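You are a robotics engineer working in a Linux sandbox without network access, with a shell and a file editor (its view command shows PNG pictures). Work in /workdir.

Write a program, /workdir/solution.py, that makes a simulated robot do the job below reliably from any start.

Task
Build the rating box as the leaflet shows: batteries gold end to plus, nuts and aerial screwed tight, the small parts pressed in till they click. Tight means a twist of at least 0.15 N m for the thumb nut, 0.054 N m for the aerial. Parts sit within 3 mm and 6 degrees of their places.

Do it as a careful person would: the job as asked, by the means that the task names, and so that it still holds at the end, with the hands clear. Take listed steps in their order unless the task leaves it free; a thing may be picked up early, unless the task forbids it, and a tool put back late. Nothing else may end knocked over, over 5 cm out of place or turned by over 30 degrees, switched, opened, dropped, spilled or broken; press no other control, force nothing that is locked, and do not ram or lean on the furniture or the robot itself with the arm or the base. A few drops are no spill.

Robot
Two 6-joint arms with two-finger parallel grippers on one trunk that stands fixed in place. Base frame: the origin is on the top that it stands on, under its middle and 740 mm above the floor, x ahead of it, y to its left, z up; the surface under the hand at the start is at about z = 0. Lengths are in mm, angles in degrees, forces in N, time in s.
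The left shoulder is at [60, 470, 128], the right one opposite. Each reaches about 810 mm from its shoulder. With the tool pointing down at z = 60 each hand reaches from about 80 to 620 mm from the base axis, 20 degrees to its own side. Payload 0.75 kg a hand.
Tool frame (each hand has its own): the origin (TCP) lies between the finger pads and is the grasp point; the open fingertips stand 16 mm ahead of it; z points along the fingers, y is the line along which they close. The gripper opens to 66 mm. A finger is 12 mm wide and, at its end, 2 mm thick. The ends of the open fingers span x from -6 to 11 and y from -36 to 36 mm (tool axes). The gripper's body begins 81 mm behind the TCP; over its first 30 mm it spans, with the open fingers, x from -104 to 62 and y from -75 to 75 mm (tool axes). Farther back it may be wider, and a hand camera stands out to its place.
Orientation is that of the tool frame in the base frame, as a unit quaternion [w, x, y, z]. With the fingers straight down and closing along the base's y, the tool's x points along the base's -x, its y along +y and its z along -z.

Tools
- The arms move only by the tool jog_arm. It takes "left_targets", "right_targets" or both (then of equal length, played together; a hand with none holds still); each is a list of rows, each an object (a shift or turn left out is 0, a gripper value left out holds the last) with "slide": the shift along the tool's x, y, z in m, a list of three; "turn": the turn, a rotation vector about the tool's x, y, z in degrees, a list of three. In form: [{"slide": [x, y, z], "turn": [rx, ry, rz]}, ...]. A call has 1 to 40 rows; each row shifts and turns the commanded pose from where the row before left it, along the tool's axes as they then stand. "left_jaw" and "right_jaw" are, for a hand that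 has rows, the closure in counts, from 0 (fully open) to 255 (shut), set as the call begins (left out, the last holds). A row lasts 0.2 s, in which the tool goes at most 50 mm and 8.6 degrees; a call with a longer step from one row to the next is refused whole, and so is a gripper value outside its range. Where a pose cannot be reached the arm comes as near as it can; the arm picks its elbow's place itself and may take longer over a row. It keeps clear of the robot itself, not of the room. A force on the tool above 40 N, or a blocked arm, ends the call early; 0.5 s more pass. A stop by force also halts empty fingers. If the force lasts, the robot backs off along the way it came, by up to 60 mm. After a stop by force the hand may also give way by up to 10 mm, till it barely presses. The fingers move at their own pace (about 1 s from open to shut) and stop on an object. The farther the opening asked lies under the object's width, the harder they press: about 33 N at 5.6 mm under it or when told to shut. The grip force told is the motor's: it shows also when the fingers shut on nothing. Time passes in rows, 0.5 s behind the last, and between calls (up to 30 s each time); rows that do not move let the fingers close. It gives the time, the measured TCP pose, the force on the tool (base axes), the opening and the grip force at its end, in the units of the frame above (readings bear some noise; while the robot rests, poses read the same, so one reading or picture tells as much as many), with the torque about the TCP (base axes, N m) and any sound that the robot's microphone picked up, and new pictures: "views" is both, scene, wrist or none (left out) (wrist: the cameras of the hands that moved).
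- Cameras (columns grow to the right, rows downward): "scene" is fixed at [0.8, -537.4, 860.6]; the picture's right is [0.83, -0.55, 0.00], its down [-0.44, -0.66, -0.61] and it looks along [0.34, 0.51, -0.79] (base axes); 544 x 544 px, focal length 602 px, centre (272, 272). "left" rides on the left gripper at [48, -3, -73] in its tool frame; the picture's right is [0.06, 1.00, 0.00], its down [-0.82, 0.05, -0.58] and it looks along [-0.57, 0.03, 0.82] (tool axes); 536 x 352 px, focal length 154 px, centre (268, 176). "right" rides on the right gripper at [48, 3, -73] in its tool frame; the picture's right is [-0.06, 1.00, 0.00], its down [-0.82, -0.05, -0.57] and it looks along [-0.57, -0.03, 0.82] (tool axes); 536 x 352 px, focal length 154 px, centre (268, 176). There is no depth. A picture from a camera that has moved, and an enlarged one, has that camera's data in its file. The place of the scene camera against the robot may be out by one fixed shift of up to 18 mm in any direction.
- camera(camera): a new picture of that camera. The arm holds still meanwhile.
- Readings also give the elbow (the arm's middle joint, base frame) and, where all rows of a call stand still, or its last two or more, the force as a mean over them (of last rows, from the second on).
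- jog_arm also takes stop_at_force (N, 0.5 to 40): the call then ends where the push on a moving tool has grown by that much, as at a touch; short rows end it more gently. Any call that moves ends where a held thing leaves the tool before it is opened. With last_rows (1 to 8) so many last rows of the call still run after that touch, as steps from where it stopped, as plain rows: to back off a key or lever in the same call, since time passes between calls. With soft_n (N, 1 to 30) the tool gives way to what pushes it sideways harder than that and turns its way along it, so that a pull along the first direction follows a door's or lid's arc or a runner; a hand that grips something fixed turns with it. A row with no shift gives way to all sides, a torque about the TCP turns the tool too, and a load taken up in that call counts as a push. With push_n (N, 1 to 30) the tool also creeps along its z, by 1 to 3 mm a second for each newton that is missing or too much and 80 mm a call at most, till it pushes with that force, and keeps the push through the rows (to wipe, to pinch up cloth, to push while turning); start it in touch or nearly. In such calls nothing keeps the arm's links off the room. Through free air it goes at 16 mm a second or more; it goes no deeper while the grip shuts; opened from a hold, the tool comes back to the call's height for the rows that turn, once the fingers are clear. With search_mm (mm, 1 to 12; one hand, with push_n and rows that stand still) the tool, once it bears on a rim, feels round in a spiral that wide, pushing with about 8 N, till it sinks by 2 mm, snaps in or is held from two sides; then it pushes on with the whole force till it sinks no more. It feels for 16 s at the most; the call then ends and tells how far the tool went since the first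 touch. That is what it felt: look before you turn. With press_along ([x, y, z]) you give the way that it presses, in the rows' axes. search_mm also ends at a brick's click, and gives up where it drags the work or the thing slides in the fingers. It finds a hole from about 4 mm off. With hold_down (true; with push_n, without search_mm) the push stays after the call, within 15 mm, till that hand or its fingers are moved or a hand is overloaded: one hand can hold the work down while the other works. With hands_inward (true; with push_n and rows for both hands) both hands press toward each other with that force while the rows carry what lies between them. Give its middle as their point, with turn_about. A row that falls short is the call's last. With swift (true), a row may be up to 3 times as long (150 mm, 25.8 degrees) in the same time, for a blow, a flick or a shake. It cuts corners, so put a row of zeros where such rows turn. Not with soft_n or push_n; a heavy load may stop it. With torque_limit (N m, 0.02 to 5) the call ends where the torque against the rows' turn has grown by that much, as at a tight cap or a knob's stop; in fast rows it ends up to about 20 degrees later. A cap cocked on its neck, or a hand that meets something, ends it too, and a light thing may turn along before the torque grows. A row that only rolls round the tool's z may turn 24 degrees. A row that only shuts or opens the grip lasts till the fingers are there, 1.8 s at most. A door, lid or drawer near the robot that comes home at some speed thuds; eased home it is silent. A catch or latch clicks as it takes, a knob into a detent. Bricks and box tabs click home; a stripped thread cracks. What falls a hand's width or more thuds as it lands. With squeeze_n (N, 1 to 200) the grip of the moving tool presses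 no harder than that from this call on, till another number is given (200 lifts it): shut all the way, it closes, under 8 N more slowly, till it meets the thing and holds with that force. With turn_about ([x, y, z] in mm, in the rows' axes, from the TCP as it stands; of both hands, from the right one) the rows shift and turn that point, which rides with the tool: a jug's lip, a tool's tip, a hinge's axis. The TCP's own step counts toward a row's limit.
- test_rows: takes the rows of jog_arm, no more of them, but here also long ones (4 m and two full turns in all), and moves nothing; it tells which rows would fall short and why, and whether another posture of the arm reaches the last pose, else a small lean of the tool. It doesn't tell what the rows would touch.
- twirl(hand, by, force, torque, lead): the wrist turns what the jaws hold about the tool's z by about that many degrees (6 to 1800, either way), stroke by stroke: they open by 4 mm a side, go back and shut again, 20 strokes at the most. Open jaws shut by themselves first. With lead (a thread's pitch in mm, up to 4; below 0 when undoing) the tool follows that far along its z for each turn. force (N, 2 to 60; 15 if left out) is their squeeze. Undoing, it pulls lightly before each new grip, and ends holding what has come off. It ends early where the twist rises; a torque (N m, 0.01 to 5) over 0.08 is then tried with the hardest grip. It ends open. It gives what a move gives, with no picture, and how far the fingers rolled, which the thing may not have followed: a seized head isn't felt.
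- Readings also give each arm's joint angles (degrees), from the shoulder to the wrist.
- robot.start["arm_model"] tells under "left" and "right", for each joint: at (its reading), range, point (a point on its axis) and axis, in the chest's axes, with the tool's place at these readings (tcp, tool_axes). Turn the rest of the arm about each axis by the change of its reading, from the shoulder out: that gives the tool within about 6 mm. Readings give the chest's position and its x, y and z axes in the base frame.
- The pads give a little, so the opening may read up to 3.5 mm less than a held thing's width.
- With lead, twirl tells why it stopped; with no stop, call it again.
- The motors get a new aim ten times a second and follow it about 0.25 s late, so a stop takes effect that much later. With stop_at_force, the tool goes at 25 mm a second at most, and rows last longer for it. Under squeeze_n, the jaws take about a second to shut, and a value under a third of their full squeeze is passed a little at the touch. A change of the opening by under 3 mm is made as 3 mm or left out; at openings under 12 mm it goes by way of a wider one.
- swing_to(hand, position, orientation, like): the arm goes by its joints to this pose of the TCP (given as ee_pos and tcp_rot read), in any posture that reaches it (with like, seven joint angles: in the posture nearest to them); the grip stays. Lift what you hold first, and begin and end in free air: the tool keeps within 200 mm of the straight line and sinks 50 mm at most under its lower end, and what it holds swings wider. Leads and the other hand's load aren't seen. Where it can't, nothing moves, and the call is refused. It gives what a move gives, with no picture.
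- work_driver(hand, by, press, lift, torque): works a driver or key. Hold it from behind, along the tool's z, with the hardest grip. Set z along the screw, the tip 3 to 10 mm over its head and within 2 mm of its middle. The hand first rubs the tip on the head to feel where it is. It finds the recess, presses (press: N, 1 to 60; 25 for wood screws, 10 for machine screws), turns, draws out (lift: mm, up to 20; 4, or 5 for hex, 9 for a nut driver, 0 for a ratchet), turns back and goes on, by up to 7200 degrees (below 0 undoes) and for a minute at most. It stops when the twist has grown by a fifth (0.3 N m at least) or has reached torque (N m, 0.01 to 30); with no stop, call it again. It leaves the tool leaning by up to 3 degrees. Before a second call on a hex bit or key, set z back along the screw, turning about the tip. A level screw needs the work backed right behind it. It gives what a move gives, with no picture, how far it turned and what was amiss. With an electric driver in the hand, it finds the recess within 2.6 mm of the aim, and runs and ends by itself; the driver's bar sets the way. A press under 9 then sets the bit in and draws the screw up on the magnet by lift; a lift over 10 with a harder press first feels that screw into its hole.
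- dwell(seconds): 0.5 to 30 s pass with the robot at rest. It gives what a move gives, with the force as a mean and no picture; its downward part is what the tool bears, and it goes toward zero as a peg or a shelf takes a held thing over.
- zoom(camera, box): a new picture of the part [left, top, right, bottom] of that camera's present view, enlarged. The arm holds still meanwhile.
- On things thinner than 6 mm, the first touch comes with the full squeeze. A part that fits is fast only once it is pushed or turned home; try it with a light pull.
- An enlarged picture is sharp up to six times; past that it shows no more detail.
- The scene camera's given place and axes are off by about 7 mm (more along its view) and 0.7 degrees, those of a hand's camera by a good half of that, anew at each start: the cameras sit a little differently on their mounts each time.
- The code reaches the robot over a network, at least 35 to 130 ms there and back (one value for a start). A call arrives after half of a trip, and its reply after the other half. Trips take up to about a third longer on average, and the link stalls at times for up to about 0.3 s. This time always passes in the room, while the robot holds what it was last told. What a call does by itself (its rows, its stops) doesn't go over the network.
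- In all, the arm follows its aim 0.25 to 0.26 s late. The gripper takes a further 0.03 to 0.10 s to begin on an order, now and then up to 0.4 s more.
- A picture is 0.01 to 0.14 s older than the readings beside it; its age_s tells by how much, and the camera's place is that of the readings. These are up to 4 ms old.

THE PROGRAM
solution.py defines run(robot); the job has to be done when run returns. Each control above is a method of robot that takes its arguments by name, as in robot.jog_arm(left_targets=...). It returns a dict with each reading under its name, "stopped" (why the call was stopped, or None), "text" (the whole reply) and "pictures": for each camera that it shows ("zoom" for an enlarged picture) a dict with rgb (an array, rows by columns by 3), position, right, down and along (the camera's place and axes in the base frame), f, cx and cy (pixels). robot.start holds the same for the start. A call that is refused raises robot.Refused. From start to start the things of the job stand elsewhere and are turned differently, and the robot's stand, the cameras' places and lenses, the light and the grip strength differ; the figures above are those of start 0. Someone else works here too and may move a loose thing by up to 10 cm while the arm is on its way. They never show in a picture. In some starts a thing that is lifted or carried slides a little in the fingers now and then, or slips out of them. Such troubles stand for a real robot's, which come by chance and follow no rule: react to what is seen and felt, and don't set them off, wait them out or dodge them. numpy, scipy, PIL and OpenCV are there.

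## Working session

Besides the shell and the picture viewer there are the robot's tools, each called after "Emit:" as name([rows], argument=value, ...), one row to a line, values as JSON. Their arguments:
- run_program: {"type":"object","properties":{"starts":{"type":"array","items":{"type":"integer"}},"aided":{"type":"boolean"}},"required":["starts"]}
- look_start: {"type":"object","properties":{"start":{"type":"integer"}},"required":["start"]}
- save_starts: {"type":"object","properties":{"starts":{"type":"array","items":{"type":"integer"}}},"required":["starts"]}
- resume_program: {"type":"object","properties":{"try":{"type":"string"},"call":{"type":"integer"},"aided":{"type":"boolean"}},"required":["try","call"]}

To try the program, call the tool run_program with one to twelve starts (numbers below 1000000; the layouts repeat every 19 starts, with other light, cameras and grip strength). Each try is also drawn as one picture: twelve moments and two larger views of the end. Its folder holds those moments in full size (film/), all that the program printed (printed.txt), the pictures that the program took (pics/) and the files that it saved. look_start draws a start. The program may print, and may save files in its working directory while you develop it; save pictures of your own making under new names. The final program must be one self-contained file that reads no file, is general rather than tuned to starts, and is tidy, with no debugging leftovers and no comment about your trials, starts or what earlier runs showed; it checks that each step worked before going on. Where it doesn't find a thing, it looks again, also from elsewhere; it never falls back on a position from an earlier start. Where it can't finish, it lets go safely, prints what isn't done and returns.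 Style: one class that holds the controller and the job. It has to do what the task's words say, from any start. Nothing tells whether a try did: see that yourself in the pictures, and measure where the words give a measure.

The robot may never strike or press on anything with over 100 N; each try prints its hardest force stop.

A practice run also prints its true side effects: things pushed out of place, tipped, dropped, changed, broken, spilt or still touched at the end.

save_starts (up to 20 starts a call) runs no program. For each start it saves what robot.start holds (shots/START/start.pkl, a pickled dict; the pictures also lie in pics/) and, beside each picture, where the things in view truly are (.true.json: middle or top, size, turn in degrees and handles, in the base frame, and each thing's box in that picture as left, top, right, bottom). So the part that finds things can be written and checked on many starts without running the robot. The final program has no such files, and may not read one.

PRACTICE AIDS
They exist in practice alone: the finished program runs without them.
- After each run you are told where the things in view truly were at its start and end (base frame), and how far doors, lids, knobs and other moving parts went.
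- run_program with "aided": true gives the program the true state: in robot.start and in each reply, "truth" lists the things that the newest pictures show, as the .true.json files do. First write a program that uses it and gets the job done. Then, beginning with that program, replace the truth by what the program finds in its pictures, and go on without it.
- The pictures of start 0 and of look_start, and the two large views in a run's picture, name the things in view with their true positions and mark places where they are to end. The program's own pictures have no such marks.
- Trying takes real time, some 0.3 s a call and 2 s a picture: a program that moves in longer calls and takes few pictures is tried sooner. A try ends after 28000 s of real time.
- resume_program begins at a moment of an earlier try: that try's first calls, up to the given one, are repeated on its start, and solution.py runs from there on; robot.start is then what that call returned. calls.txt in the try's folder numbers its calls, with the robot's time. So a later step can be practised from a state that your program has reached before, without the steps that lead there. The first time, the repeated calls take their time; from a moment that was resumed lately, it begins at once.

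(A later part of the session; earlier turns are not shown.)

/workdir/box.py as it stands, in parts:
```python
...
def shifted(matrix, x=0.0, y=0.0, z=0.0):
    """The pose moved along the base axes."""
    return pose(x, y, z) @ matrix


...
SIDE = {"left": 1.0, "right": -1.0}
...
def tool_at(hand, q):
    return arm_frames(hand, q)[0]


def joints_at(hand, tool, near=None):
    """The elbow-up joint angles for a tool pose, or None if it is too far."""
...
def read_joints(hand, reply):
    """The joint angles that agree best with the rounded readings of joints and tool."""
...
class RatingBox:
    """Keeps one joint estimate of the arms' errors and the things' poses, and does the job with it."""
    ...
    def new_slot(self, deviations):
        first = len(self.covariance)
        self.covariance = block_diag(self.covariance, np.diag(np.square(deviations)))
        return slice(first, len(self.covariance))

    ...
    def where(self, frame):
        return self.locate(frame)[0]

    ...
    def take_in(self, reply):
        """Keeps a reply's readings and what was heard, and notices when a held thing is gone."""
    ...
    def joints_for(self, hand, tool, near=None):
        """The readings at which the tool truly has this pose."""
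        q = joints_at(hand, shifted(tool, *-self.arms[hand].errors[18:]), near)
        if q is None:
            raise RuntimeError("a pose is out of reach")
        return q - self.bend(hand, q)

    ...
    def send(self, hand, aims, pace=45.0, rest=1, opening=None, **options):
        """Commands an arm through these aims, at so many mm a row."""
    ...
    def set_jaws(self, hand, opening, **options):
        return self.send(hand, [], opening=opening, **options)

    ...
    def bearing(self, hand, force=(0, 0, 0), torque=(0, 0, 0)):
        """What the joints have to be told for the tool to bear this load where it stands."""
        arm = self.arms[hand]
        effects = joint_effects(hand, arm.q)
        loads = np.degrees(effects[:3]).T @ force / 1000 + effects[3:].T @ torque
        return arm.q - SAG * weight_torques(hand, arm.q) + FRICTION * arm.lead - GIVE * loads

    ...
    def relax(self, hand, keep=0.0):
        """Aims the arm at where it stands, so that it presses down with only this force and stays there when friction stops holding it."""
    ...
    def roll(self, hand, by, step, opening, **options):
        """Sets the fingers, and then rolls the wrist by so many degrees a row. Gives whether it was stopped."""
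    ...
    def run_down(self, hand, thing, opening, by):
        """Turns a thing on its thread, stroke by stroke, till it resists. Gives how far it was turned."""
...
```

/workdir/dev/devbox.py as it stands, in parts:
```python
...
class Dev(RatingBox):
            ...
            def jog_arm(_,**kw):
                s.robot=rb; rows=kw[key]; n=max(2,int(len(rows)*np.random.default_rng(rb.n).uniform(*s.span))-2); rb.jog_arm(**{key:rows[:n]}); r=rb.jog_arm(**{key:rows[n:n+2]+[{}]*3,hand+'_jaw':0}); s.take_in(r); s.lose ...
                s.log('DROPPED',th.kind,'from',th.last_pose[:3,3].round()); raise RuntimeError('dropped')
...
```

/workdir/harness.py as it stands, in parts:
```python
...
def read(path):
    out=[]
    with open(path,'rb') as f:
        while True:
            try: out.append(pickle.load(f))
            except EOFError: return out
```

View /workdir/v/a.png

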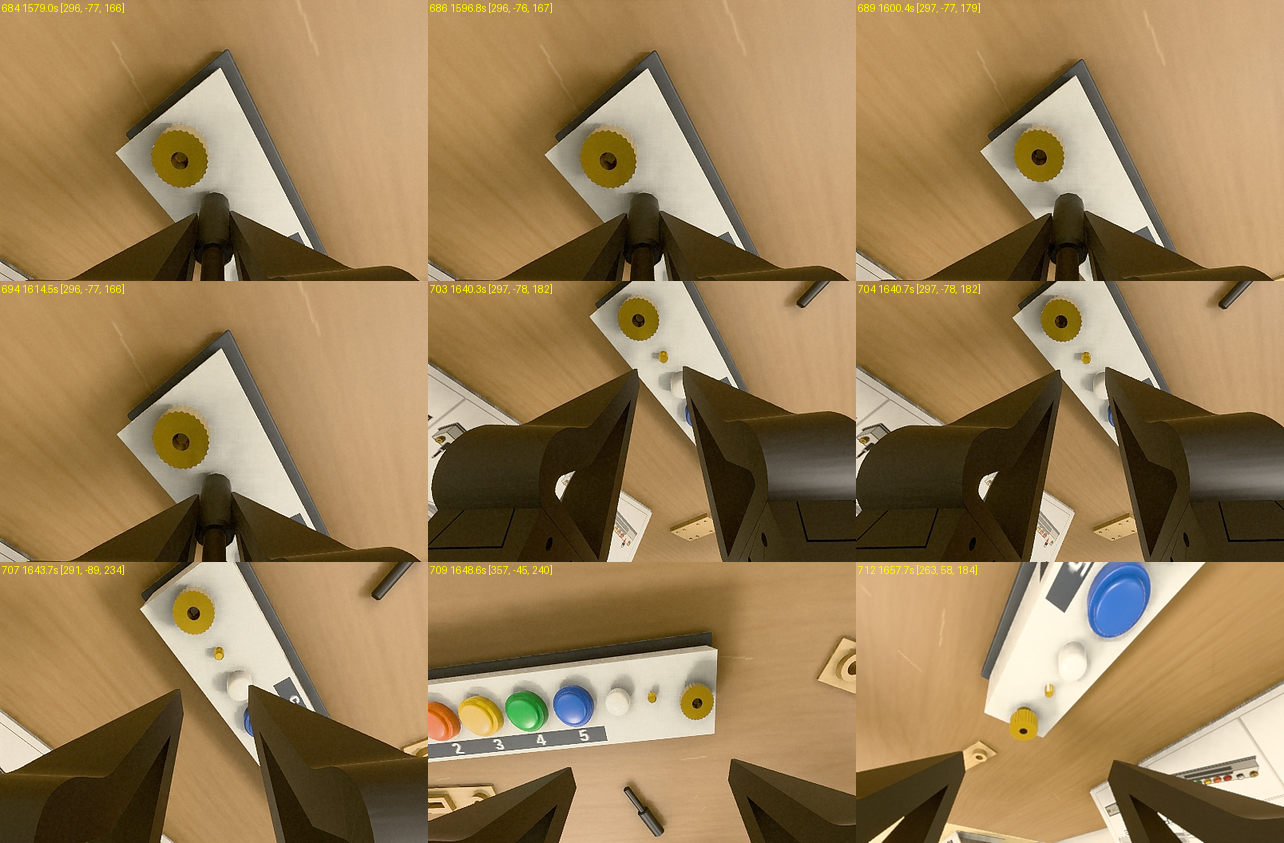

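```bash
cd /workdir && grep -n -E "ENTRIES|SURELY_IN|THREADS|HOLDS" -A3 src/a_head.py src/b_shapes.py | head -60; grep -n "aerial" src/b_shapes.py; cat > dev/aer.py <<'E'
import glob,re,sys
for f in sorted(glob.glob(f'/workdir/runs/{sys.argv[1]}/log.txt')):
    kind=None; out=[]
    for l in open(f):
        if ' STEP ' in l: kind=l.split()[-1]
        if kind!=sys.argv[2]: continue
        if 'GAUGE' in l: out.append('G'+re.sub(r'\s+',' ',l.split('GAUGE')[1].strip().replace('lean','l')).replace(' true','').split('pic')[0]+(l.split('true')[1].strip() if 'true' in l else ''))
        if 'PUSH' in l and 'search' in l: out.append('search')
        if 'RUNDOWN' in l: out.append('RUN'+l.split()[2]); 
        if 'SETBACK' in l: out.append('SETBACK '+l.split('Error:')[-1][:40].strip())
    if out: print(f.split('/')[-2],' '.join(out))
E
python dev/aer.py '0[3-7]*' aerial | cut -c1-260
```

```text
src/b_shapes.py:239:HOLDS = {"hood": (31, (2, 0, 2)), "board": (1, (3, 0, 11)), "battery": (0, (3, 0, 12.5)), "radio": (11, (3, 0, 11.5)),
src/b_shapes.py-240-         "buzzer": (10, (3, 0, 11)), "nut": (12.6, (1, 0, 8)), "knob": (10, (3, 0, 10)), "lens": (12.5, (3, 0, 15)),
src/b_shapes.py-241-         "aerial": (24, (1.3, 0, 12)), **{colour: (16, (3, 0, 14)) for colour in BUTTON_COLOURS}}
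src/b_shapes.py-242-# How far above its seat each part first meets its base, and how far above it a loose part comes to rest once it is in.
src/b_shapes.py:243:ENTRIES = {"battery": (10.5, 5.5), "board": (6, 0), "radio": (6, 3.5), "buzzer": (5.5, 1), "hood": (15, 0), "nut": (11.2, 7),
src/b_shapes.py-244-           "knob": (11.5, 1), "lens": (5.2, 1), "aerial": (9.3, 3), **{colour: (11, 2) for colour in BUTTON_COLOURS}}
src/b_shapes.py:245:SURELY_IN = {"aerial": 2.5, "radio": 1.8}  # heights under which these are in; above them it takes a search to tell
src/b_shapes.py-246-CLICKING = ("battery", "radio", "buzzer", "knob", "lens") + BUTTON_COLOURS
src/b_shapes.py-247-PASSABLE = ("radio", "buzzer", "nut", "knob", "lens") + BUTTON_COLOURS  # from hand to hand
src/b_shapes.py-248-# For each screwed part: the twist that counts as tight (N m), the thread's pitch, and the degrees a row at which it is run down.
src/b_shapes.py:249:THREADS = {"nut": (0.15, 1.25, 22.0), "aerial": (0.054, 1.0, 6.0)}
src/b_shapes.py-250-PITCHES = (0, -10, 10, -15, 15, -20, 20, -26, -32, 35, -44, -55)
src/b_shapes.py-251-
src/b_shapes.py-252-
--
src/b_shapes.py:265:    height, pad = HOLDS[kind]
src/b_shapes.py-266-    point = carry(placed, (0, 0, height))
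src/b_shapes.py-267-    standing = stands(kind, placed)
src/b_shapes.py-268-    if kind == "board" and point[2] < 4:  # too thin to be taken by its edges off the table
--
src/b_shapes.py:295:    height, pad = HOLDS[kind]
src/b_shapes.py-296-    return pointing_down(0, 0, height) @ pose(*np.negative(pad))
src/b_shapes.py-297-
src/b_shapes.py-298-
219:    "aerial": [drum("dark", 7.5, (0, 27.4)), drum("dark", 4.1, (27.4, 72), "tv"), drum("dark", 3.0, (72, 75), "t")],
229:              "buzzer": "dark", "nut": "brass", "knob": "dark", "lens": "pale", "aerial": "dark",
232:ROUND = ("battery", "buzzer", "nut", "knob", "lens", "aerial") + BUTTON_COLOURS
233:KINDS = ("chassis", "hood", "board", "battery", "battery", "radio", "buzzer", "nut", "nut") + BUTTON_COLOURS + ("knob", "lens", "aerial")
234:ON_HOLDERS = ("board", "battery", "aerial")
236:            "aerial": pose(z=4)}
241:         "aerial": (24, (1.3, 0, 12)), **{colour: (16, (3, 0, 14)) for colour in BUTTON_COLOURS}}
244:           "knob": (11.5, 1), "lens": (5.2, 1), "aerial": (9.3, 3), **{colour: (11, 2) for colour in BUTTON_COLOURS}}
245:SURELY_IN = {"aerial": 2.5, "radio": 1.8}  # heights under which these are in; above them it takes a search to tell
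249:THREADS = {"nut": (0.15, 1.25, 22.0), "aerial": (0.054, 1.0, 6.0)}
277:    for turn in range(0, 360, 15 if standing else 180 if kind in ("hood", "board", "aerial") else 90):
354:    lean = 0.7 if kind in ("battery", "aerial") else 0.05
365:            ("aerial", "hood", pose(AERIAL_STUD, ROW, ROOF))])
047_start0 G[-0.7 1.3 -0.4]  SETBACK the aerial does not get tight ['screw'] SETBACK the aerial is not where it was ['pick',
049_start0 G[-0.7 1. -0.3] [(93.0, 0)] RUN1090
050_start10 G[-0.7 0.9 0.3] [] RUN1184
050_start11 G[-0.6 0.5 0.7] [(93.0, 0)] RUN1084
050_start4 G[-1. 0.7 0.2] [(93.0, 0)] RUN1195
050_start5 G[-0.6 1.3 -0.3] [(93.0, 0)] RUN1187
050_start6 G[-1. -0.7 -0.1] [(93.0, 0)] RUN1178
050_start7 G[-1.5 0.9 -1.2] [(93.0, 0)] RUN1184
050_start9 G[-0.3 0.6 1.5] [(93.0, 0)] RUN1190
051_start1 SETBACK dropped ['insert', 'travel', 'glide', ' G[-0.5 0.7 0.6] [(93.0, 0)] RUN1093
051_start12 SETBACK dropped ['insert', 'travel', 'glide', ' SETBACK no hand can bring the aerial to its pla SETBACK no hand can bring the aerial to its pla SETBACK no hand can bring the aerial to its pla SETBACK no hand can bring the aerial to its pla SETBACK 
051_start13 G[-1.2 0.7 -0.5] [(93.0, 0)] RUN1134
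051_start15 G[-0.8 -0.8 0.8] [] RUN1184
051_start16 SETBACK dropped ['insert', 'travel', 'glide', ' G[-1. 0.6 0.7] [(93.0, 0)] RUN1127
051_start19 G[-0.2 0.9 0.9] [(94.0, 0)] RUN1177
051_start2 G[-0.2 -1.5 0. ] [] RUN1187
052_start20 G[-0.1 0.3 0.7] l 0 [(92.0, 18)] RUN120 RUN1006
052_start21 G[-0.7 -1. -0.4] l 0 [(93.0, 0)] RUN1180
052_start22 G[-1.4 1.1 -0.1] l 1 [] RUN1160
052_start25 G[-0.7 -0.2 0.6] l 0 [(93.0, 0)] RUN1188
052_start31 G[-1.2 0.8 -0.9] l 0 [] RUN1209
052_start32 G[-0.8 0.5 -0.2] l 0 [(93.0, 0)] RUN1185
052_start34 G[-0.1 -0.8 3.5] l 1 [(98.0, 1)] RUN330 SETBACK the aerial did not stay in its place [' G[-0.9 -1.4 0.3] l 1 [] RUN1182
052_start35 G[-0.1 0.5 1.5] l 1 [(93.0, 0)] RUN1181
052_start36 G[ 0.2 -0.5 3. ] l 1 [] RUN1074 SETBACK a pose is out of reach ['rise', 'line_t
052_start37 G[-0.7 -1.1 1.1] l 1 [(93.0, 0)] RUN1086
052_start38 G[-0.3 0.7 1. ] l 0 [(93.0, 0)] RUN1097
057_start52 G[-0.5 0.9 4.3] l 0 [(97.0, 1)] search G[-0.9 0.7 1.3] l 0 [(93.0, 0)] RUN1084
057_start56 G[-0.5 0.2 4.9] l 1 [(98.0, 1)] search G[-1.3 -0.9 -0. ] l 1 [(93.0, 0)] RUN1179
057_start57 G[-0.8 1.1 1.7] l 1 [(93.0, 0)] RUN1199
057_start58 G[-0.3 1.8 -0.8] l 1 [(93.0, 0)] RUN1185
057_start59 G[-0.4 -1.6 -0.2] l 1 [(93.0, 0)] RUN1195
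057_start61 G[-1.2 0.8 1. ] l 0 [(93.0, 0)] RUN1207
057_start62 G[-0.5 1.3 -0.4] l 0 [(93.0, 0)] RUN1184
057_start63 G[-0.6 -0.3 0.2] l 0 [(93.0, 0)] RUN1197
057_start64 G[-0.2 -0.2 4.9] l 1 [(98.0, 1)] search G[-1.4 1. 0.3] l 1 [(93.0, 0)] RUN1159
057_start65 G[-0.9 1.2 -0.4] l 0 [(93.0, 0)] RUN1184
057_start71 G[-1. 0.7 1.2] l 0 [(93.0, 0)] RUN1199
070_start90 G[-1. 0.6 1.4] l 0 [(93.0, 0)] RUN1115
070_start92 G[-0.4 0.8 1.2] l 1 [(93.0, 0)] RUN1188
070_start93 G[ 2.7 -2.8 1.9] l 2 [] RUN1083 SETBACK a pose is out of reach ['rise', 'line_t
070_start95 G[-0. 0.5 2.1] l 0 [(93.0, 0)] RUN1190
071_start92 G[-0.6 0.7 1.7] l 0 [(93.0, 0)] RUN1199
```

```bash
cd /workdir && cat > solution.py <<'E'
def show(tag, r):
    T = [t for t in r.get("truth", []) if t["name"] in ("aerial", "rating box hood", "rating box chassis", "lamp lens")]
    print(tag, r["right_ee_pos"], r["right_wrist_force"], r["right_opening"], [(t["name"], t["centre"], t.get("yaw"), t.get("tilt")) for t in T])
def run(robot):
    r = robot.jog_arm(right_targets=[{}], views="both")
    show("now", r)
    print([ (t["name"], t["centre"]) for t in r.get("truth", [])])
E
```

```text
(no output)
```

Emit:
resume_program(try="077_start117", call=694, aided=true)

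```text
start 117: the program ran to its end; ended at 1615 s after 1 calls; force stops 0; side effects: rating aerial is still touched; picture: runs/078_start117/film.png
truly, at the start (base frame, mm): rating box chassis middle [315.0, 88.0, 33.0], turned -88.0 degrees; circuit board middle [178.0, 341.0, 22.0], turned -75.0 degrees; rating box hood middle [408.0, -7.0, 28.0], turned -92.0 degrees; battery middle [430.0, 322.0, 15.0], turned -77.0 degrees; battery middle [479.0, 334.0, 15.0], turned -77.0 degrees; radio module middle [266.0, 311.0, 8.0], turned 0.0 degrees; buzzer middle [258.0, -146.0, 8.0], turned -137.0 degrees; thumb nut middle [310.0, -130.0, 9.0], turned 48.0 degrees; thumb nut middle [160.0, 122.0, 9.0], turned 67.0 degrees; red push button middle [140.0, -239.0, 12.0], turned -126.0 degrees; orange push button middle [473.0, -240.0, 12.0], turned 63.0 degrees; yellow push button middle [385.0, -293.0, 12.0], turned 105.0 degrees; green push button middle [220.0, 68.0, 12.0], turned -22.0 degrees; blue push button middle [135.0, -46.0, 12.0], turned 28.0 degrees; volume knob middle [133.0, -169.0, 9.0], turned -47.0 degrees; lamp lens middle [149.0, 61.0, 10.0], turned 150.0 degrees
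truly, at the end (base frame, mm): rating box chassis middle [312.0, 90.0, 33.0], turned -87.0 degrees; rating box hood middle [312.0, 89.0, 37.0], turned -87.0 degrees; battery middle [307.0, 197.0, 21.0], turned -88.0 degrees; battery middle [310.0, 134.0, 22.0], turned -88.0 degrees; radio module middle [314.0, 53.0, 31.0], turned -87.0 degrees; thumb nut middle [319.0, -62.0, 62.0], turned 4.0 degrees; thumb nut middle [305.0, 242.0, 62.0], turned 55.0 degrees; red push button middle [312.0, 163.0, 54.0], turned 142.0 degrees; orange push button middle [314.0, 128.0, 54.0], turned -155.0 degrees; yellow push button middle [315.0, 93.0, 54.0], turned 93.0 degrees; green push button middle [317.0, 58.0, 54.0], turned -20.0 degrees; blue push button middle [319.0, 23.0, 54.0], turned 15.0 degrees; volume knob middle [310.0, 202.0, 62.0], turned -45.0 degrees; lamp lens middle [320.0, -9.0, 58.0], turned -43.0 degrees; aerial middle [321.0, -32.0, 93.0], turned -178.0 degrees; aerial holder middle [316.0, -221.0, 6.0], turned -109.0 degrees
now [324.3, -37.9, 92.8] [0.3, -0.3, 4.8] 13.6 [('rating box chassis', [312.0, 90.0, 33.0], -87.0, 0), ('rating box hood', [312.0, 89.0, 37.0], -87.0, 0), ('lamp lens', [320.0, -9.0, 58.0], -43.0, 0), ('aerial', [321.0, -32.0, 93.0], -178.0, 0)]
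[('rating box chassis', [312.0, 90.0, 33.0]), ('rating box hood', [312.0, 89.0, 37.0]), ('battery', [307.0, 197.0, 21.0]), ('battery', [310.0, 134.0, 22.0]), ('radio module', [314.0, 53.0, 31.0]), ('thumb nut', [319.0, -62.0, 62.0]), ('thumb nut', [305.0, 242.0, 62.0]), ('red push button', [312.0, 163.0, 54.0]), ('orange push button', [314.0, 128.0, 54.0]), ('yellow push button', [315.0, 93.0, 54.0]), ('green push button', [317.0, 58.0, 54.0]), ('blue push button', [319.0, 23.0, 54.0]), ('volume knob', [310.0, 202.0, 62.0]), ('lamp lens', [320.0, -9.0, 58.0]), ('aerial', [321.0, -32.0, 93.0]), ('aerial holder', [316.0, -221.0, 6.0])]
```

```bash
cd /workdir; cat runs/076_start109/solution.py; cat runs/073_start109/printed.txt | cut -c1-250; echo; cat runs/076_start109/printed.txt | cut -c1-250; cat src/d_class.py | head -80
```

```text
import sys; sys.path[:0]=['/workdir/dev']
from devbox import *
def show(tag,r):
    print(tag,r['left_ee_pos'],r['left_wrist_force'],r.get('stopped'),r.get('heard'),[(t['name'][-7:],t['centre'],t['tilt'],t['yaw']) for t in r.get('truth',[]) if t['name'] in('aerial','rating box chassis')])
def run(robot):
    for i in range(LOWER): show('down',robot.jog_arm(left_targets=[{'slide':[0,0,.003]},{}],views='scene'))
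    show('stroke',robot.jog_arm(left_targets=[{}]*2+[{'turn':[0,0,110/19]}]*19,left_jaw=255,torque_limit=0.068,views='both'))
LOWER=5
start {'left_ee_pos': [366.7, 15.3, 105.1], 'left_tcp_rot': [0.0, 0.379, 0.924, -0.049], 'left_wrist_force': [0.3, -1.8, 0.6], 'left_wrist_torque': [0.0, 0.05, 0.04], 'left_opening': 13.9, 'left_grip_force': 26.8, 'left_joint angles': [54.3, 40.0, 0.
    [('rating box chassis', [340.0, 126.0, 33.0], 0, -83.0)]
[('rating box chassis', [340.0, 126.0, 33.0], 0, -83.0)]
open {'left_ee_pos': [366.4, 16.0, 104.5], 'left_tcp_rot': [-0.001, 0.381, 0.923, -0.048], 'left_wrist_force': [1.3, -0.1, 0.6], 'left_mean force': [-0.61, 0.5, 0.33], 'left_wrist_torque': [0.05, 0.01, -0.03], 'left_opening': 22.9, 'left_grip_force':
    [('rating box chassis', [340.0, 126.0, 33.0], 0, -83.0)]
back {'left_ee_pos': [366.1, 15.9, 104.4], 'left_tcp_rot': [-0.019, 0.016, 0.999, -0.044], 'left_wrist_force': [-1.8, 2.6, -1.0], 'left_wrist_torque': [-0.06, 0.01, -0.01], 'left_opening': 22.9, 'left_grip_force': 0.0, 'left_joint angles': [54.3, 40.
    [('rating box chassis', [340.0, 126.0, 33.0], 0, -83.0)]
back {'left_ee_pos': [366.6, 15.3, 103.5], 'left_tcp_rot': [-0.034, -0.362, 0.931, -0.035], 'left_wrist_force': [-0.1, -0.2, 0.8], 'left_wrist_torque': [0.0, 0.0, -0.02], 'left_opening': 22.9, 'left_grip_force': 0.1, 'left_joint angles': [54.3, 40.0,
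    [('rating box chassis', [340.0, 126.0, 33.0], 0, -83.0)]
back {'left_ee_pos': [366.2, 16.1, 103.4], 'left_tcp_rot': [-0.044, -0.684, 0.728, -0.018], 'left_wrist_force': [-1.9, 1.5, 0.4], 'left_wrist_torque': [-0.02, -0.05, 0.0], 'left_opening': 22.9, 'left_grip_force': 0.1, 'left_joint angles': [54.3, 40.0
    [('rating box chassis', [340.0, 126.0, 33.0], 0, -83.0)]
back {'left_ee_pos': [365.7, 15.9, 103.4], 'left_tcp_rot': [0.049, 0.87, -0.491, 0.002], 'left_wrist_force': [-2.0, 2.8, -0.1], 'left_wrist_torque': [0.01, -0.03, -0.05], 'left_opening': 22.9, 'left_grip_force': 0.0, 'left_joint angles': [54.3, 40.0,
    [('rating box chassis', [340.0, 126.0, 33.0], 0, -83.0)]

down [363.7, 14.6, 95.7] [-1.7, 2.1, -1.4] None None [('chassis', [357.0, 138.0, 33.0], 0, -87.0), ('aerial', [366.0, 17.0, 97.0], 0, -30.0)]
down [364.4, 13.7, 95.9] [-1.5, 1.2, -0.6] None None [('chassis', [357.0, 138.0, 33.0], 0, -87.0), ('aerial', [367.0, 16.0, 97.0], 0, -30.0)]
down [364.5, 13.6, 95.5] [-1.9, 0.5, 2.1] None None [('chassis', [357.0, 138.0, 33.0], 0, -87.0), ('aerial', [367.0, 16.0, 97.0], 0, -30.0)]
down [364.5, 13.7, 92.0] [0.2, -0.3, 6.7] None None [('chassis', [357.0, 138.0, 33.0], 0, -87.0), ('aerial', [367.0, 16.0, 93.0], 0, -29.0)]
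down [364.5, 13.7, 92.0] [-1.8, 1.9, 7.8] None None [('chassis', [357.0, 138.0, 33.0], 0, -87.0), ('aerial', [367.0, 16.0, 93.0], 0, -29.0)]
stroke [364.2, 12.1, 91.6] [-2.0, 0.4, 1.0] None None [('chassis', [357.0, 138.0, 33.0], 0, -87.0), ('aerial', [367.0, 16.0, 93.0], 0, -140.0)]


# ---------------------------------------------------------------- the controller and the job

JOINT_ERROR = (0.4, 0.4, 0.4, 2.5, 2.5, 2.5)
JOINT_PLAY = np.array([0.08, 0.12, 0.12, 0.6, 0.6, 0.4])
JOINT_GIVE = (0.0, 0.08, 0.12, 1.2, 1.2, 0.0)
BASE_ERROR = (4.0, 4.0, 2.5)
MOUNT_ERROR = (3.5, 3.0, 4.5, 0.3, 0.3, 0.3)
JUST_SET = (0.5, 0.5, 2.0, 2.0, 2.0, 1.0)  # how far from its seat a small part may be when it is let go
LYING_LOOSE = (1, 1, 1, 2, 2, 2)  # how far a part that lies loose on the box may be from where it was measured
LYING_FLAT, LYING_ANYHOW = (8, 8, 0.7, 1.5, 1.5, 5), (8, 8, 7, 10, 10, 10)  # how far a stray thing may be from a guess
HIGH_UP = 250.0  # a camera above this height has an overview, and its hand casts little shade
STANDOFF = 42.0  # above a grip, where the hand stops to look
JAW_SLACK = 12.0
STOPOVER_COST = 4.0
FINGER_BOX = [134, 100, 402, 276]
OVERVIEW_BOX = [148, 0, 388, 158]
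VIEWS = (  # x, y to the hand's own side, yaw, pitch; the second round looks behind the tall things
    ((250, 120, 0, 0), (310, 120, 0, -25), (310, 370, 0, -25), (250, 370, 0, 0), (190, 300, 0, 10), (160, 120, 0, 10)),
    ((400, 330, -90, -10), (420, 200, -90, -25), (420, 400, -45, -20), (280, 250, -90, -10), (180, 230, -90, -10), (230, 330, 90, 0)))


class RatingBox:
    """Keeps one joint estimate of the arms' errors and the things' poses, and does the job with it."""

    def __init__(self, robot):
        self.robot = robot
        self.covariance = np.zeros((0, 0))
        self.arms = {hand: self.new_arm(hand) for hand in SIDE}
        self.things = [self.new_thing(kind) for kind in KINDS]
        self.chassis, self.hood, self.board = self.things[:3]
        self.fixtures = [(SHAPES["mast"], pose())] + [(SHAPES["arm base"], pose(*at[:2])) for at in SHOULDER.values()]
        self.clutter, self.wall = np.ones(GRID_SIZE, bool), TABLE_X[1] + LEAFLET_DEPTH / 2
        self.begun, self.rehearsal = [], None
        self.clicked = self.box_adrift = False

    def new_slot(self, deviations):
        first = len(self.covariance)
        self.covariance = block_diag(self.covariance, np.diag(np.square(deviations)))
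        return slice(first, len(self.covariance))

    def new_thing(self, kind):
        return SimpleNamespace(kind=kind, shape=SHAPES[kind], parent=None, pose=None, slot=self.new_slot(np.zeros(6)),
                               last_pose=pose(x=300), fell=False, lay=pose(), decoys=[], attempts=[], cover=[],
                               fitted=False, seen_from=None)

    def new_arm(self, hand):
        start = self.robot.start
        q = read_joints(hand, start)
        mount = inverse(tool_at(hand, q)) @ camera_pose(start["pictures"][hand])
        return SimpleNamespace(
            q=q, aim=q - SAG * weight_torques(hand, q), lead=np.zeros(6), opening=start[hand + "_opening"],
            force=np.zeros(3), torque=np.zeros(3), load=None, errors=np.zeros(21), given_mount=mount, seen_at=q, red_gain=1.0,
            focus=start["pictures"][hand]["f"], size=np.array(start["pictures"][hand]["rgb"].shape[1::-1]),
            slot=self.new_slot(np.concatenate([JOINT_ERROR, JOINT_PLAY, JOINT_GIVE, BASE_ERROR])),
            camera=SimpleNamespace(parent=hand, pose=mount, slot=self.new_slot(MOUNT_ERROR)))

    # ------------------------------------------------------------ the estimate

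    def bend(self, hand, q):
        """How far the joints truly are from these readings."""
        errors = self.arms[hand].errors
        return errors[:6] + errors[6:12] + errors[12:18] * weight_torques(hand, q)

    def locate(self, frame):
        """The true pose of a hand, camera or thing, and how it moves with each estimated error."""
        effects = np.zeros((6, len(self.covariance)))
        if frame is None:
            return np.eye(4), effects
        if isinstance(frame, str):
            arm = self.arms[frame]
            q = arm.q + self.bend(frame, arm.q)
            joints = joint_effects(frame, q)
            effects[:, arm.slot] = np.hstack([joints, joints, joints * weight_torques(frame, arm.q), np.eye(6, 3)])
            return shifted(tool_at(frame, q), *arm.errors[18:]), effects
        parent, effects = self.locate(frame.parent)
        placed = parent @ frame.pose
        effects = levered(effects, placed[:3, 3] - parent[:3, 3])
        effects[:, frame.slot] += np.kron(np.eye(2), parent[:3, :3])
```

```bash
cd /workdir && cat > dev/exp117.py <<'E'
import sys; sys.path[:0]=['/workdir']
from box import *
class Spy:
    def __init__(s,r): s.r=r; s.start=r.start; s.Refused=r.Refused; s.look=True
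    def jog_arm(s,**k):
        r=s.r.jog_arm(**k,**({'views':'scene'} if s.look else {})); h=s.hand
        rows=k[h+'_targets']; sl=np.sum([x.get('slide',[0,0,0]) for x in rows],0)*1000; tu=np.sum([x.get('turn',[0,0,0]) for x in rows],0)
        print(len(rows),'slide',sl.round(1),'turn',tu.round(1),'->',r[h+'_ee_pos'],'F',r[h+'_wrist_force'],'Tz',r[h+'_wrist_torque'][2],'op',r[h+'_opening'],r.get('stopped'),r.get('heard'),[(t['name'][-7:],t['centre'],t['tilt'],t['yaw']) for t in r.get('truth',[]) if t['name'] in('aerial','rating box chassis')])
        return r
def make(robot,hand):
    b=RatingBox.__new__(RatingBox); b.robot=Spy(robot); b.robot.hand=hand; b.covariance=np.zeros((0,0)); b.clicked=False
    r=robot.jog_arm(**{hand+'_targets':[{}]})
    b.arms={h:SimpleNamespace(q=read_joints(h,r),lead=np.zeros(6),errors=np.zeros(21),load=None,slot=b.new_slot(np.zeros(21))) for h in SIDE}
    b.take_in(r); a=b.arms[hand]; W=b.where(hand)
    a.lead=np.clip((a.q-b.joints_for(hand,shifted(W,z=10),a.q))/0.25,-1,1); a.aim=b.bearing(hand,(0,0,max(a.force[2],0)))
    b.roll_range=lambda h:[-110,110]
    print('q',a.q.round(1),r[hand+'_ee_pos'],a.force)
    return b
E
cat > solution.py <<'E'
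import sys; sys.path[:0]=['/workdir/dev']
from exp117 import *
def run(robot):
    b=make(robot,'right'); b.relax('right')
    print(b.run_down('right',SimpleNamespace(kind='aerial'),23,400))
E
```

```text
(no output)
```

Emit:
resume_program(try="077_start117", call=694, aided=true)

```text
start 117: the program ran to its end; ended at 1662 s after 13 calls; force stops 0; side effects: none; picture: runs/079_start117/film.png
truly, at the start (base frame, mm): rating box chassis middle [315.0, 88.0, 33.0], turned -88.0 degrees; circuit board middle [178.0, 341.0, 22.0], turned -75.0 degrees; rating box hood middle [408.0, -7.0, 28.0], turned -92.0 degrees; battery middle [430.0, 322.0, 15.0], turned -77.0 degrees; battery middle [479.0, 334.0, 15.0], turned -77.0 degrees; radio module middle [266.0, 311.0, 8.0], turned 0.0 degrees; buzzer middle [258.0, -146.0, 8.0], turned -137.0 degrees; thumb nut middle [310.0, -130.0, 9.0], turned 48.0 degrees; thumb nut middle [160.0, 122.0, 9.0], turned 67.0 degrees; red push button middle [140.0, -239.0, 12.0], turned -126.0 degrees; orange push button middle [473.0, -240.0, 12.0], turned 63.0 degrees; yellow push button middle [385.0, -293.0, 12.0], turned 105.0 degrees; green push button middle [220.0, 68.0, 12.0], turned -22.0 degrees; blue push button middle [135.0, -46.0, 12.0], turned 28.0 degrees; volume knob middle [133.0, -169.0, 9.0], turned -47.0 degrees; lamp lens middle [149.0, 61.0, 10.0], turned 150.0 degrees
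truly, at the end (base frame, mm): rating box chassis middle [312.0, 90.0, 33.0], turned -87.0 degrees; rating box hood middle [312.0, 89.0, 37.0], turned -87.0 degrees; thumb nut middle [319.0, -62.0, 62.0], turned 4.0 degrees; thumb nut middle [305.0, 242.0, 62.0], turned 55.0 degrees; red push button middle [312.0, 163.0, 54.0], turned 142.0 degrees; orange push button middle [314.0, 128.0, 54.0], turned -155.0 degrees; yellow push button middle [316.0, 93.0, 54.0], turned 94.0 degrees; green push button middle [317.0, 58.0, 54.0], turned -20.0 degrees; blue push button middle [319.0, 24.0, 54.0], turned 15.0 degrees; volume knob middle [310.0, 202.0, 62.0], turned -45.0 degrees; lamp lens middle [320.0, -8.0, 58.0], turned -43.0 degrees; aerial middle [322.0, -32.0, 92.0], turned -2.0 degrees; aerial holder middle [316.0, -221.0, 6.0], turned -109.0 degrees; board rest middle [178.0, 341.0, 9.0], turned -75.0 degrees; module holder middle [205.0, 200.0, 6.0], turned -90.0 degrees; rating box leaflet middle [610.0, 32.0, 133.0], turned -85.0 degrees
q [58.6 32.4 68.6 -0.2 78.8  0.9] [324.1, -37.8, 92.9] [-0.2  0.2  5. ]
4 slide [ -3.6   0.  -13.7] turn [-0.  -1.7 -0. ] -> [324.3, -38.1, 94.3] F [-0.5, -2.4, -0.5] Tz -0.01 op 13.6 None None [('chassis', [312.0, 90.0, 33.0], 0, -87.0), ('aerial', [321.0, -33.0, 95.0], 0, -178.0)]
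21 slide [0 0 0] turn [  0.   0. 110.] -> [325.1, -40.8, 93.6] F [-2.5, -4.5, -1.2] Tz 0.05 op 13.6 None None [('chassis', [312.0, 90.0, 33.0], 0, -87.0), ('aerial', [322.0, -34.0, 94.0], 3, 73.0)]
2 slide [-0.   0.   0.3] turn [-0. -0.  0.] -> [326.4, -38.8, 94.2] F [1.3, 1.4, 0.8] Tz 0.05 op 23.4 None None [('chassis', [312.0, 90.0, 33.0], 0, -87.0), ('aerial', [321.0, -32.0, 94.0], 0, 72.0)]
12 slide [0 0 0] turn [   0.     0.  -219.2] -> [326.5, -38.3, 94.6] F [0.5, 0.6, -0.1] Tz -0.01 op 23.4 None None [('chassis', [312.0, 90.0, 33.0], 0, -87.0), ('aerial', [321.0, -32.0, 94.0], 0, 72.0)]
39 slide [0 0 0] turn [  0.   0. 220.] -> [321.8, -36.9, 94.2] F [0.6, 2.2, -1.5] Tz 0.05 op 13.6 None None [('chassis', [312.0, 90.0, 33.0], 0, -87.0), ('aerial', [321.0, -32.0, 93.0], 0, -147.0)]
2 slide [-0.  -0.   0.6] turn [0. 0. 0.] -> [322.1, -36.8, 94.3] F [-0.3, 0.7, -0.2] Tz -0.01 op 23.8 None None [('chassis', [312.0, 90.0, 33.0], 0, -87.0), ('aerial', [322.0, -32.0, 93.0], 0, -147.0)]
13 slide [0 0 0] turn [   0.     0.  -220.2] -> [323.8, -35.6, 95.4] F [0.7, 1.1, -0.3] Tz -0.01 op 23.8 None None [('chassis', [312.0, 90.0, 33.0], 0, -87.0), ('aerial', [322.0, -32.0, 93.0], 0, -147.0)]
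39 slide [0 0 0] turn [  0.   0. 220.] -> [323.8, -39.0, 94.7] F [-0.7, -1.8, -0.8] Tz 0.02 op 13.6 None None [('chassis', [312.0, 90.0, 33.0], 0, -87.0), ('aerial', [322.0, -32.0, 92.0], 0, -2.0)]
2 slide [ 0.  -0.   0.6] turn [0. 0. 0.] -> [324.0, -38.7, 94.8] F [0.2, -0.7, 0.0] Tz 0.03 op 23.4 None None [('chassis', [312.0, 90.0, 33.0], 0, -87.0), ('aerial', [322.0, -32.0, 92.0], 0, -2.0)]
13 slide [0 0 0] turn [   0.     0.  -220.1] -> [324.8, -38.1, 95.4] F [-0.3, -1.4, 0.1] Tz 0.0 op 23.4 None None [('chassis', [312.0, 90.0, 33.0], 0, -87.0), ('aerial', [322.0, -32.0, 92.0], 0, -2.0)]
3 slide [0 0 0] turn [0 0 0] -> [324.9, -38.0, 95.6] F [-0.7, -0.2, -0.2] Tz -0.01 op 23.4 None None [('chassis', [312.0, 90.0, 33.0], 0, -87.0), ('aerial', [322.0, -32.0, 92.0], 0, -2.0)]
7 slide [0 0 0] turn [  0.   0. 110.] -> [324.3, -37.6, 95.8] F [-0.9, -0.4, -1.5] Tz 0.02 op 23.4 None None [('chassis', [312.0, 90.0, 33.0], 0, -87.0), ('aerial', [322.0, -32.0, 92.0], 0, -2.0)]
549.5537090776344
```

```bash
cd /workdir && echo 0 > dev/counter && cat > solution.py <<'E'
import sys; sys.path[:0]=['/workdir/dev']
from exp117 import *
def run(robot):
    n=int(open('/workdir/dev/counter').read()); open('/workdir/dev/counter','w').write(str(n+1))
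    keep,err=[(0,(0,0,3)),(0,(0,-8,1)),(1,(0,0,3)),(1,(0,-8,1))][n]
    h='right'; b=make(robot,h); a=b.arms[h]; print('VARIANT',keep,err)
    b.robot.look=False
    old=a.aim; b.send(h,[joints_at(h,shifted(tool_at(h,a.aim),*err),a.aim)]); a.aim=old
    b.robot.look=True
    if not keep: b.relax(h)
    b.roll(h,110,6,0,torque_limit=0.068)
    if keep: b.relax(h)
    b.robot.look=False
    b.set_jaws(h,23,rest=2)
    b.robot.look=True
    b.roll(h,-220,22,23)
E
```

```text
(no output)
```

Emit:
resume_program(try="077_start117", call=694, aided=true)

```text
start 117: the program ran to its end; ended at 1627 s after 6 calls; force stops 0; side effects: none; picture: runs/080_start117/film.png
truly, at the start (base frame, mm): rating box chassis middle [315.0, 88.0, 33.0], turned -88.0 degrees; circuit board middle [178.0, 341.0, 22.0], turned -75.0 degrees; rating box hood middle [408.0, -7.0, 28.0], turned -92.0 degrees; battery middle [430.0, 322.0, 15.0], turned -77.0 degrees; battery middle [479.0, 334.0, 15.0], turned -77.0 degrees; radio module middle [266.0, 311.0, 8.0], turned 0.0 degrees; buzzer middle [258.0, -146.0, 8.0], turned -137.0 degrees; thumb nut middle [310.0, -130.0, 9.0], turned 48.0 degrees; thumb nut middle [160.0, 122.0, 9.0], turned 67.0 degrees; red push button middle [140.0, -239.0, 12.0], turned -126.0 degrees; orange push button middle [473.0, -240.0, 12.0], turned 63.0 degrees; yellow push button middle [385.0, -293.0, 12.0], turned 105.0 degrees; green push button middle [220.0, 68.0, 12.0], turned -22.0 degrees; blue push button middle [135.0, -46.0, 12.0], turned 28.0 degrees; volume knob middle [133.0, -169.0, 9.0], turned -47.0 degrees; lamp lens middle [149.0, 61.0, 10.0], turned 150.0 degrees
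truly, at the end (base frame, mm): rating box chassis middle [312.0, 90.0, 33.0], turned -87.0 degrees; rating box hood middle [312.0, 89.0, 37.0], turned -87.0 degrees; thumb nut middle [319.0, -62.0, 62.0], turned 4.0 degrees; thumb nut middle [305.0, 242.0, 62.0], turned 55.0 degrees; red push button middle [312.0, 163.0, 54.0], turned 142.0 degrees; orange push button middle [314.0, 128.0, 54.0], turned -155.0 degrees; yellow push button middle [315.0, 93.0, 54.0], turned 93.0 degrees; green push button middle [317.0, 58.0, 54.0], turned -20.0 degrees; blue push button middle [319.0, 23.0, 54.0], turned 15.0 degrees; volume knob middle [310.0, 202.0, 62.0], turned -45.0 degrees; lamp lens middle [320.0, -9.0, 58.0], turned -43.0 degrees; aerial middle [321.0, -32.0, 94.0], turned 73.0 degrees; aerial holder middle [316.0, -221.0, 6.0], turned -109.0 degrees; board rest middle [178.0, 341.0, 9.0], turned -75.0 degrees; module holder middle [205.0, 200.0, 6.0], turned -90.0 degrees; rating box leaflet middle [610.0, 32.0, 133.0], turned -85.0 degrees
q [58.6 32.4 68.6 -0.2 78.8  0.9] [324.1, -37.8, 92.9] [-0.2  0.2  5. ]
VARIANT 0 (0, 0, 3)
2 slide [-0. -0. -3.] turn [-0.  0. -0.] -> [324.1, -37.8, 92.9] F [0.0, 0.5, 1.7] Tz 0.02 op 13.6 None None [('chassis', [312.0, 90.0, 33.0], 0, -87.0), ('aerial', [321.0, -32.0, 93.0], 0, -178.0)]
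4 slide [ -3.6   0.  -13.7] turn [-0.  -1.7 -0. ] -> [323.9, -38.2, 94.3] F [-0.1, -0.6, -1.7] Tz -0.01 op 13.6 None None [('chassis', [312.0, 90.0, 33.0], 0, -87.0), ('aerial', [321.0, -33.0, 95.0], 0, -178.0)]
21 slide [0 0 0] turn [  0.   0. 110.] -> [324.7, -40.4, 95.1] F [-0.3, -2.9, -2.1] Tz 0.03 op 13.6 None None [('chassis', [312.0, 90.0, 33.0], 0, -87.0), ('aerial', [322.0, -34.0, 96.0], 3, 73.0)]
2 slide [0 0 0] turn [0 0 0] -> [324.5, -39.2, 95.5] F [0.0, 1.2, -0.6] Tz 0.04 op 23.4 None None [('chassis', [312.0, 90.0, 33.0], 0, -87.0), ('aerial', [321.0, -32.0, 94.0], 0, 73.0)]
12 slide [0 0 0] turn [   0.    0. -220.] -> [325.7, -38.9, 96.3] F [-0.2, 0.0, -1.6] Tz -0.02 op 23.4 None None [('chassis', [312.0, 90.0, 33.0], 0, -87.0), ('aerial', [321.0, -32.0, 94.0], 0, 73.0)]
```

Emit:
resume_program(try="077_start117", call=694, aided=true)

```text
start 117: the program ran to its end; ended at 1629 s after 7 calls; force stops 0; side effects: none; picture: runs/081_start117/film.png
truly, at the start (base frame, mm): rating box chassis middle [315.0, 88.0, 33.0], turned -88.0 degrees; circuit board middle [178.0, 341.0, 22.0], turned -75.0 degrees; rating box hood middle [408.0, -7.0, 28.0], turned -92.0 degrees; battery middle [430.0, 322.0, 15.0], turned -77.0 degrees; battery middle [479.0, 334.0, 15.0], turned -77.0 degrees; radio module middle [266.0, 311.0, 8.0], turned 0.0 degrees; buzzer middle [258.0, -146.0, 8.0], turned -137.0 degrees; thumb nut middle [310.0, -130.0, 9.0], turned 48.0 degrees; thumb nut middle [160.0, 122.0, 9.0], turned 67.0 degrees; red push button middle [140.0, -239.0, 12.0], turned -126.0 degrees; orange push button middle [473.0, -240.0, 12.0], turned 63.0 degrees; yellow push button middle [385.0, -293.0, 12.0], turned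 105.0 degrees; green push button middle [220.0, 68.0, 12.0], turned -22.0 degrees; blue push button middle [135.0, -46.0, 12.0], turned 28.0 degrees; volume knob middle [133.0, -169.0, 9.0], turned -47.0 degrees; lamp lens middle [149.0, 61.0, 10.0], turned 150.0 degrees
truly, at the end (base frame, mm): rating box chassis middle [312.0, 90.0, 33.0], turned -87.0 degrees; rating box hood middle [312.0, 89.0, 37.0], turned -87.0 degrees; thumb nut middle [320.0, -62.0, 62.0], turned 4.0 degrees; thumb nut middle [305.0, 241.0, 62.0], turned 55.0 degrees; red push button middle [312.0, 163.0, 54.0], turned 142.0 degrees; orange push button middle [314.0, 128.0, 54.0], turned -155.0 degrees; yellow push button middle [316.0, 93.0, 54.0], turned 94.0 degrees; green push button middle [317.0, 58.0, 54.0], turned -20.0 degrees; blue push button middle [319.0, 23.0, 54.0], turned 15.0 degrees; volume knob middle [310.0, 202.0, 62.0], turned -45.0 degrees; lamp lens middle [320.0, -9.0, 58.0], turned -43.0 degrees; aerial middle [322.0, -33.0, 93.0], turned 72.0 degrees; aerial holder middle [316.0, -221.0, 6.0], turned -109.0 degrees; board rest middle [178.0, 341.0, 9.0], turned -75.0 degrees; module holder middle [205.0, 200.0, 6.0], turned -90.0 degrees; rating box leaflet middle [610.0, 32.0, 133.0], turned -85.0 degrees
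q [58.6 32.4 68.6 -0.2 78.8  0.9] [324.1, -37.8, 92.9] [-0.2  0.2  5. ]
VARIANT 0 (0, -8, 1)
2 slide [ 6.8 -4.3 -1. ] turn [ 0. -0. -0.] -> [324.0, -38.2, 92.7] F [7.3, 11.3, 6.6] Tz -0.04 op 13.6 None None [('chassis', [312.0, 90.0, 33.0], 0, -87.0), ('aerial', [321.0, -33.0, 93.0], 0, -178.0)]
4 slide [ -3.5  -0.1 -13.4] turn [-0.1 -2.9 -0.2] -> [323.9, -38.4, 92.5] F [5.4, 10.7, -2.2] Tz -0.03 op 13.6 None None [('chassis', [312.0, 90.0, 33.0], 0, -87.0), ('aerial', [321.0, -33.0, 94.0], 0, -178.0)]
3 slide [-7.9  3.7 -2.4] turn [-0.2 -1.9 -0.3] -> [324.0, -38.1, 92.6] F [-0.2, 0.7, -0.2] Tz 0.01 op 13.6 None None [('chassis', [312.0, 90.0, 33.0], 0, -87.0), ('aerial', [321.0, -32.0, 94.0], 0, -178.0)]
21 slide [0 0 0] turn [  0.   0. 110.] -> [324.5, -40.5, 92.7] F [-0.9, -2.2, -3.1] Tz 0.05 op 13.6 None None [('chassis', [312.0, 90.0, 33.0], 0, -87.0), ('aerial', [322.0, -33.0, 93.0], 0, 72.0)]
2 slide [0 0 0] turn [0 0 0] -> [324.7, -39.3, 92.9] F [1.0, 0.4, -1.1] Tz 0.02 op 22.8 None None [('chassis', [312.0, 90.0, 33.0], 0, -87.0), ('aerial', [322.0, -33.0, 93.0], 0, 72.0)]
12 slide [0 0 0] turn [   0.    0. -220.] -> [325.0, -37.8, 94.7] F [-0.2, 0.5, -0.2] Tz -0.03 op 22.8 None None [('chassis', [312.0, 90.0, 33.0], 0, -87.0), ('aerial', [322.0, -33.0, 93.0], 0, 72.0)]
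```

Emit:
resume_program(try="077_start117", call=694, aided=true)

```text
start 117: the program ran to its end; ended at 1629 s after 7 calls; force stops 0; side effects: none; picture: runs/082_start117/film.png
truly, at the start (base frame, mm): rating box chassis middle [315.0, 88.0, 33.0], turned -88.0 degrees; circuit board middle [178.0, 341.0, 22.0], turned -75.0 degrees; rating box hood middle [408.0, -7.0, 28.0], turned -92.0 degrees; battery middle [430.0, 322.0, 15.0], turned -77.0 degrees; battery middle [479.0, 334.0, 15.0], turned -77.0 degrees; radio module middle [266.0, 311.0, 8.0], turned 0.0 degrees; buzzer middle [258.0, -146.0, 8.0], turned -137.0 degrees; thumb nut middle [310.0, -130.0, 9.0], turned 48.0 degrees; thumb nut middle [160.0, 122.0, 9.0], turned 67.0 degrees; red push button middle [140.0, -239.0, 12.0], turned -126.0 degrees; orange push button middle [473.0, -240.0, 12.0], turned 63.0 degrees; yellow push button middle [385.0, -293.0, 12.0], turned 105.0 degrees; green push button middle [220.0, 68.0, 12.0], turned -22.0 degrees; blue push button middle [135.0, -46.0, 12.0], turned 28.0 degrees; volume knob middle [133.0, -169.0, 9.0], turned -47.0 degrees; lamp lens middle [149.0, 61.0, 10.0], turned 150.0 degrees
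truly, at the end (base frame, mm): rating box chassis middle [311.0, 89.0, 33.0], turned -88.0 degrees; rating box hood middle [311.0, 89.0, 37.0], turned -88.0 degrees; thumb nut middle [317.0, -63.0, 62.0], turned 4.0 degrees; thumb nut middle [305.0, 241.0, 62.0], turned 54.0 degrees; red push button middle [312.0, 163.0, 54.0], turned 142.0 degrees; orange push button middle [313.0, 128.0, 54.0], turned -156.0 degrees; yellow push button middle [315.0, 93.0, 54.0], turned 93.0 degrees; green push button middle [316.0, 58.0, 54.0], turned -20.0 degrees; blue push button middle [317.0, 23.0, 54.0], turned 15.0 degrees; volume knob middle [310.0, 202.0, 62.0], turned -46.0 degrees; lamp lens middle [319.0, -9.0, 58.0], turned -44.0 degrees; aerial middle [320.0, -33.0, 93.0], turned 73.0 degrees; aerial holder middle [316.0, -221.0, 6.0], turned -109.0 degrees; board rest middle [178.0, 341.0, 9.0], turned -75.0 degrees; module holder middle [205.0, 200.0, 6.0], turned -90.0 degrees; rating box leaflet middle [610.0, 32.0, 133.0], turned -85.0 degrees
q [58.6 32.4 68.6 -0.2 78.8  0.9] [324.1, -37.8, 92.9] [-0.2  0.2  5. ]
VARIANT 1 (0, 0, 3)
2 slide [-0. -0. -3.] turn [-0.  0. -0.] -> [324.1, -37.8, 92.9] F [0.0, 0.5, 1.7] Tz 0.02 op 13.6 None None [('chassis', [312.0, 90.0, 33.0], 0, -87.0), ('aerial', [321.0, -32.0, 93.0], 0, -178.0)]
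21 slide [0 0 0] turn [  0.   0. 110.] -> [324.3, -39.9, 92.4] F [-0.4, -0.8, 4.6] Tz 0.02 op 13.6 None None [('chassis', [312.0, 90.0, 33.0], 0, -87.0), ('aerial', [321.0, -33.0, 93.0], 0, 73.0)]
4 slide [ -1.3   1.4 -12.8] turn [-0.8  0.1 -0.8] -> [323.0, -40.4, 92.4] F [1.4, 2.3, -6.7] Tz -0.04 op 13.6 None None [('chassis', [311.0, 89.0, 33.0], 0, -88.0), ('aerial', [320.0, -33.0, 93.0], 0, 73.0)]
3 slide [-0.5 -0.9  7. ] turn [ 0.6 -0.2  0.1] -> [323.0, -40.3, 92.4] F [-0.9, 0.6, -3.8] Tz -0.02 op 13.6 None None [('chassis', [311.0, 89.0, 33.0], 0, -88.0), ('aerial', [320.0, -33.0, 93.0], 0, 73.0)]
2 slide [0 0 0] turn [0 0 0] -> [323.0, -41.6, 92.6] F [-1.3, -1.3, -0.2] Tz -0.03 op 23.4 None None [('chassis', [311.0, 89.0, 33.0], 0, -88.0), ('aerial', [320.0, -33.0, 93.0], 0, 73.0)]
12 slide [0 0 0] turn [   0.    0. -220.] -> [323.5, -41.3, 92.9] F [-0.6, -0.4, 0.2] Tz 0.0 op 23.4 None None [('chassis', [311.0, 89.0, 33.0], 0, -88.0), ('aerial', [320.0, -33.0, 93.0], 0, 73.0)]
```

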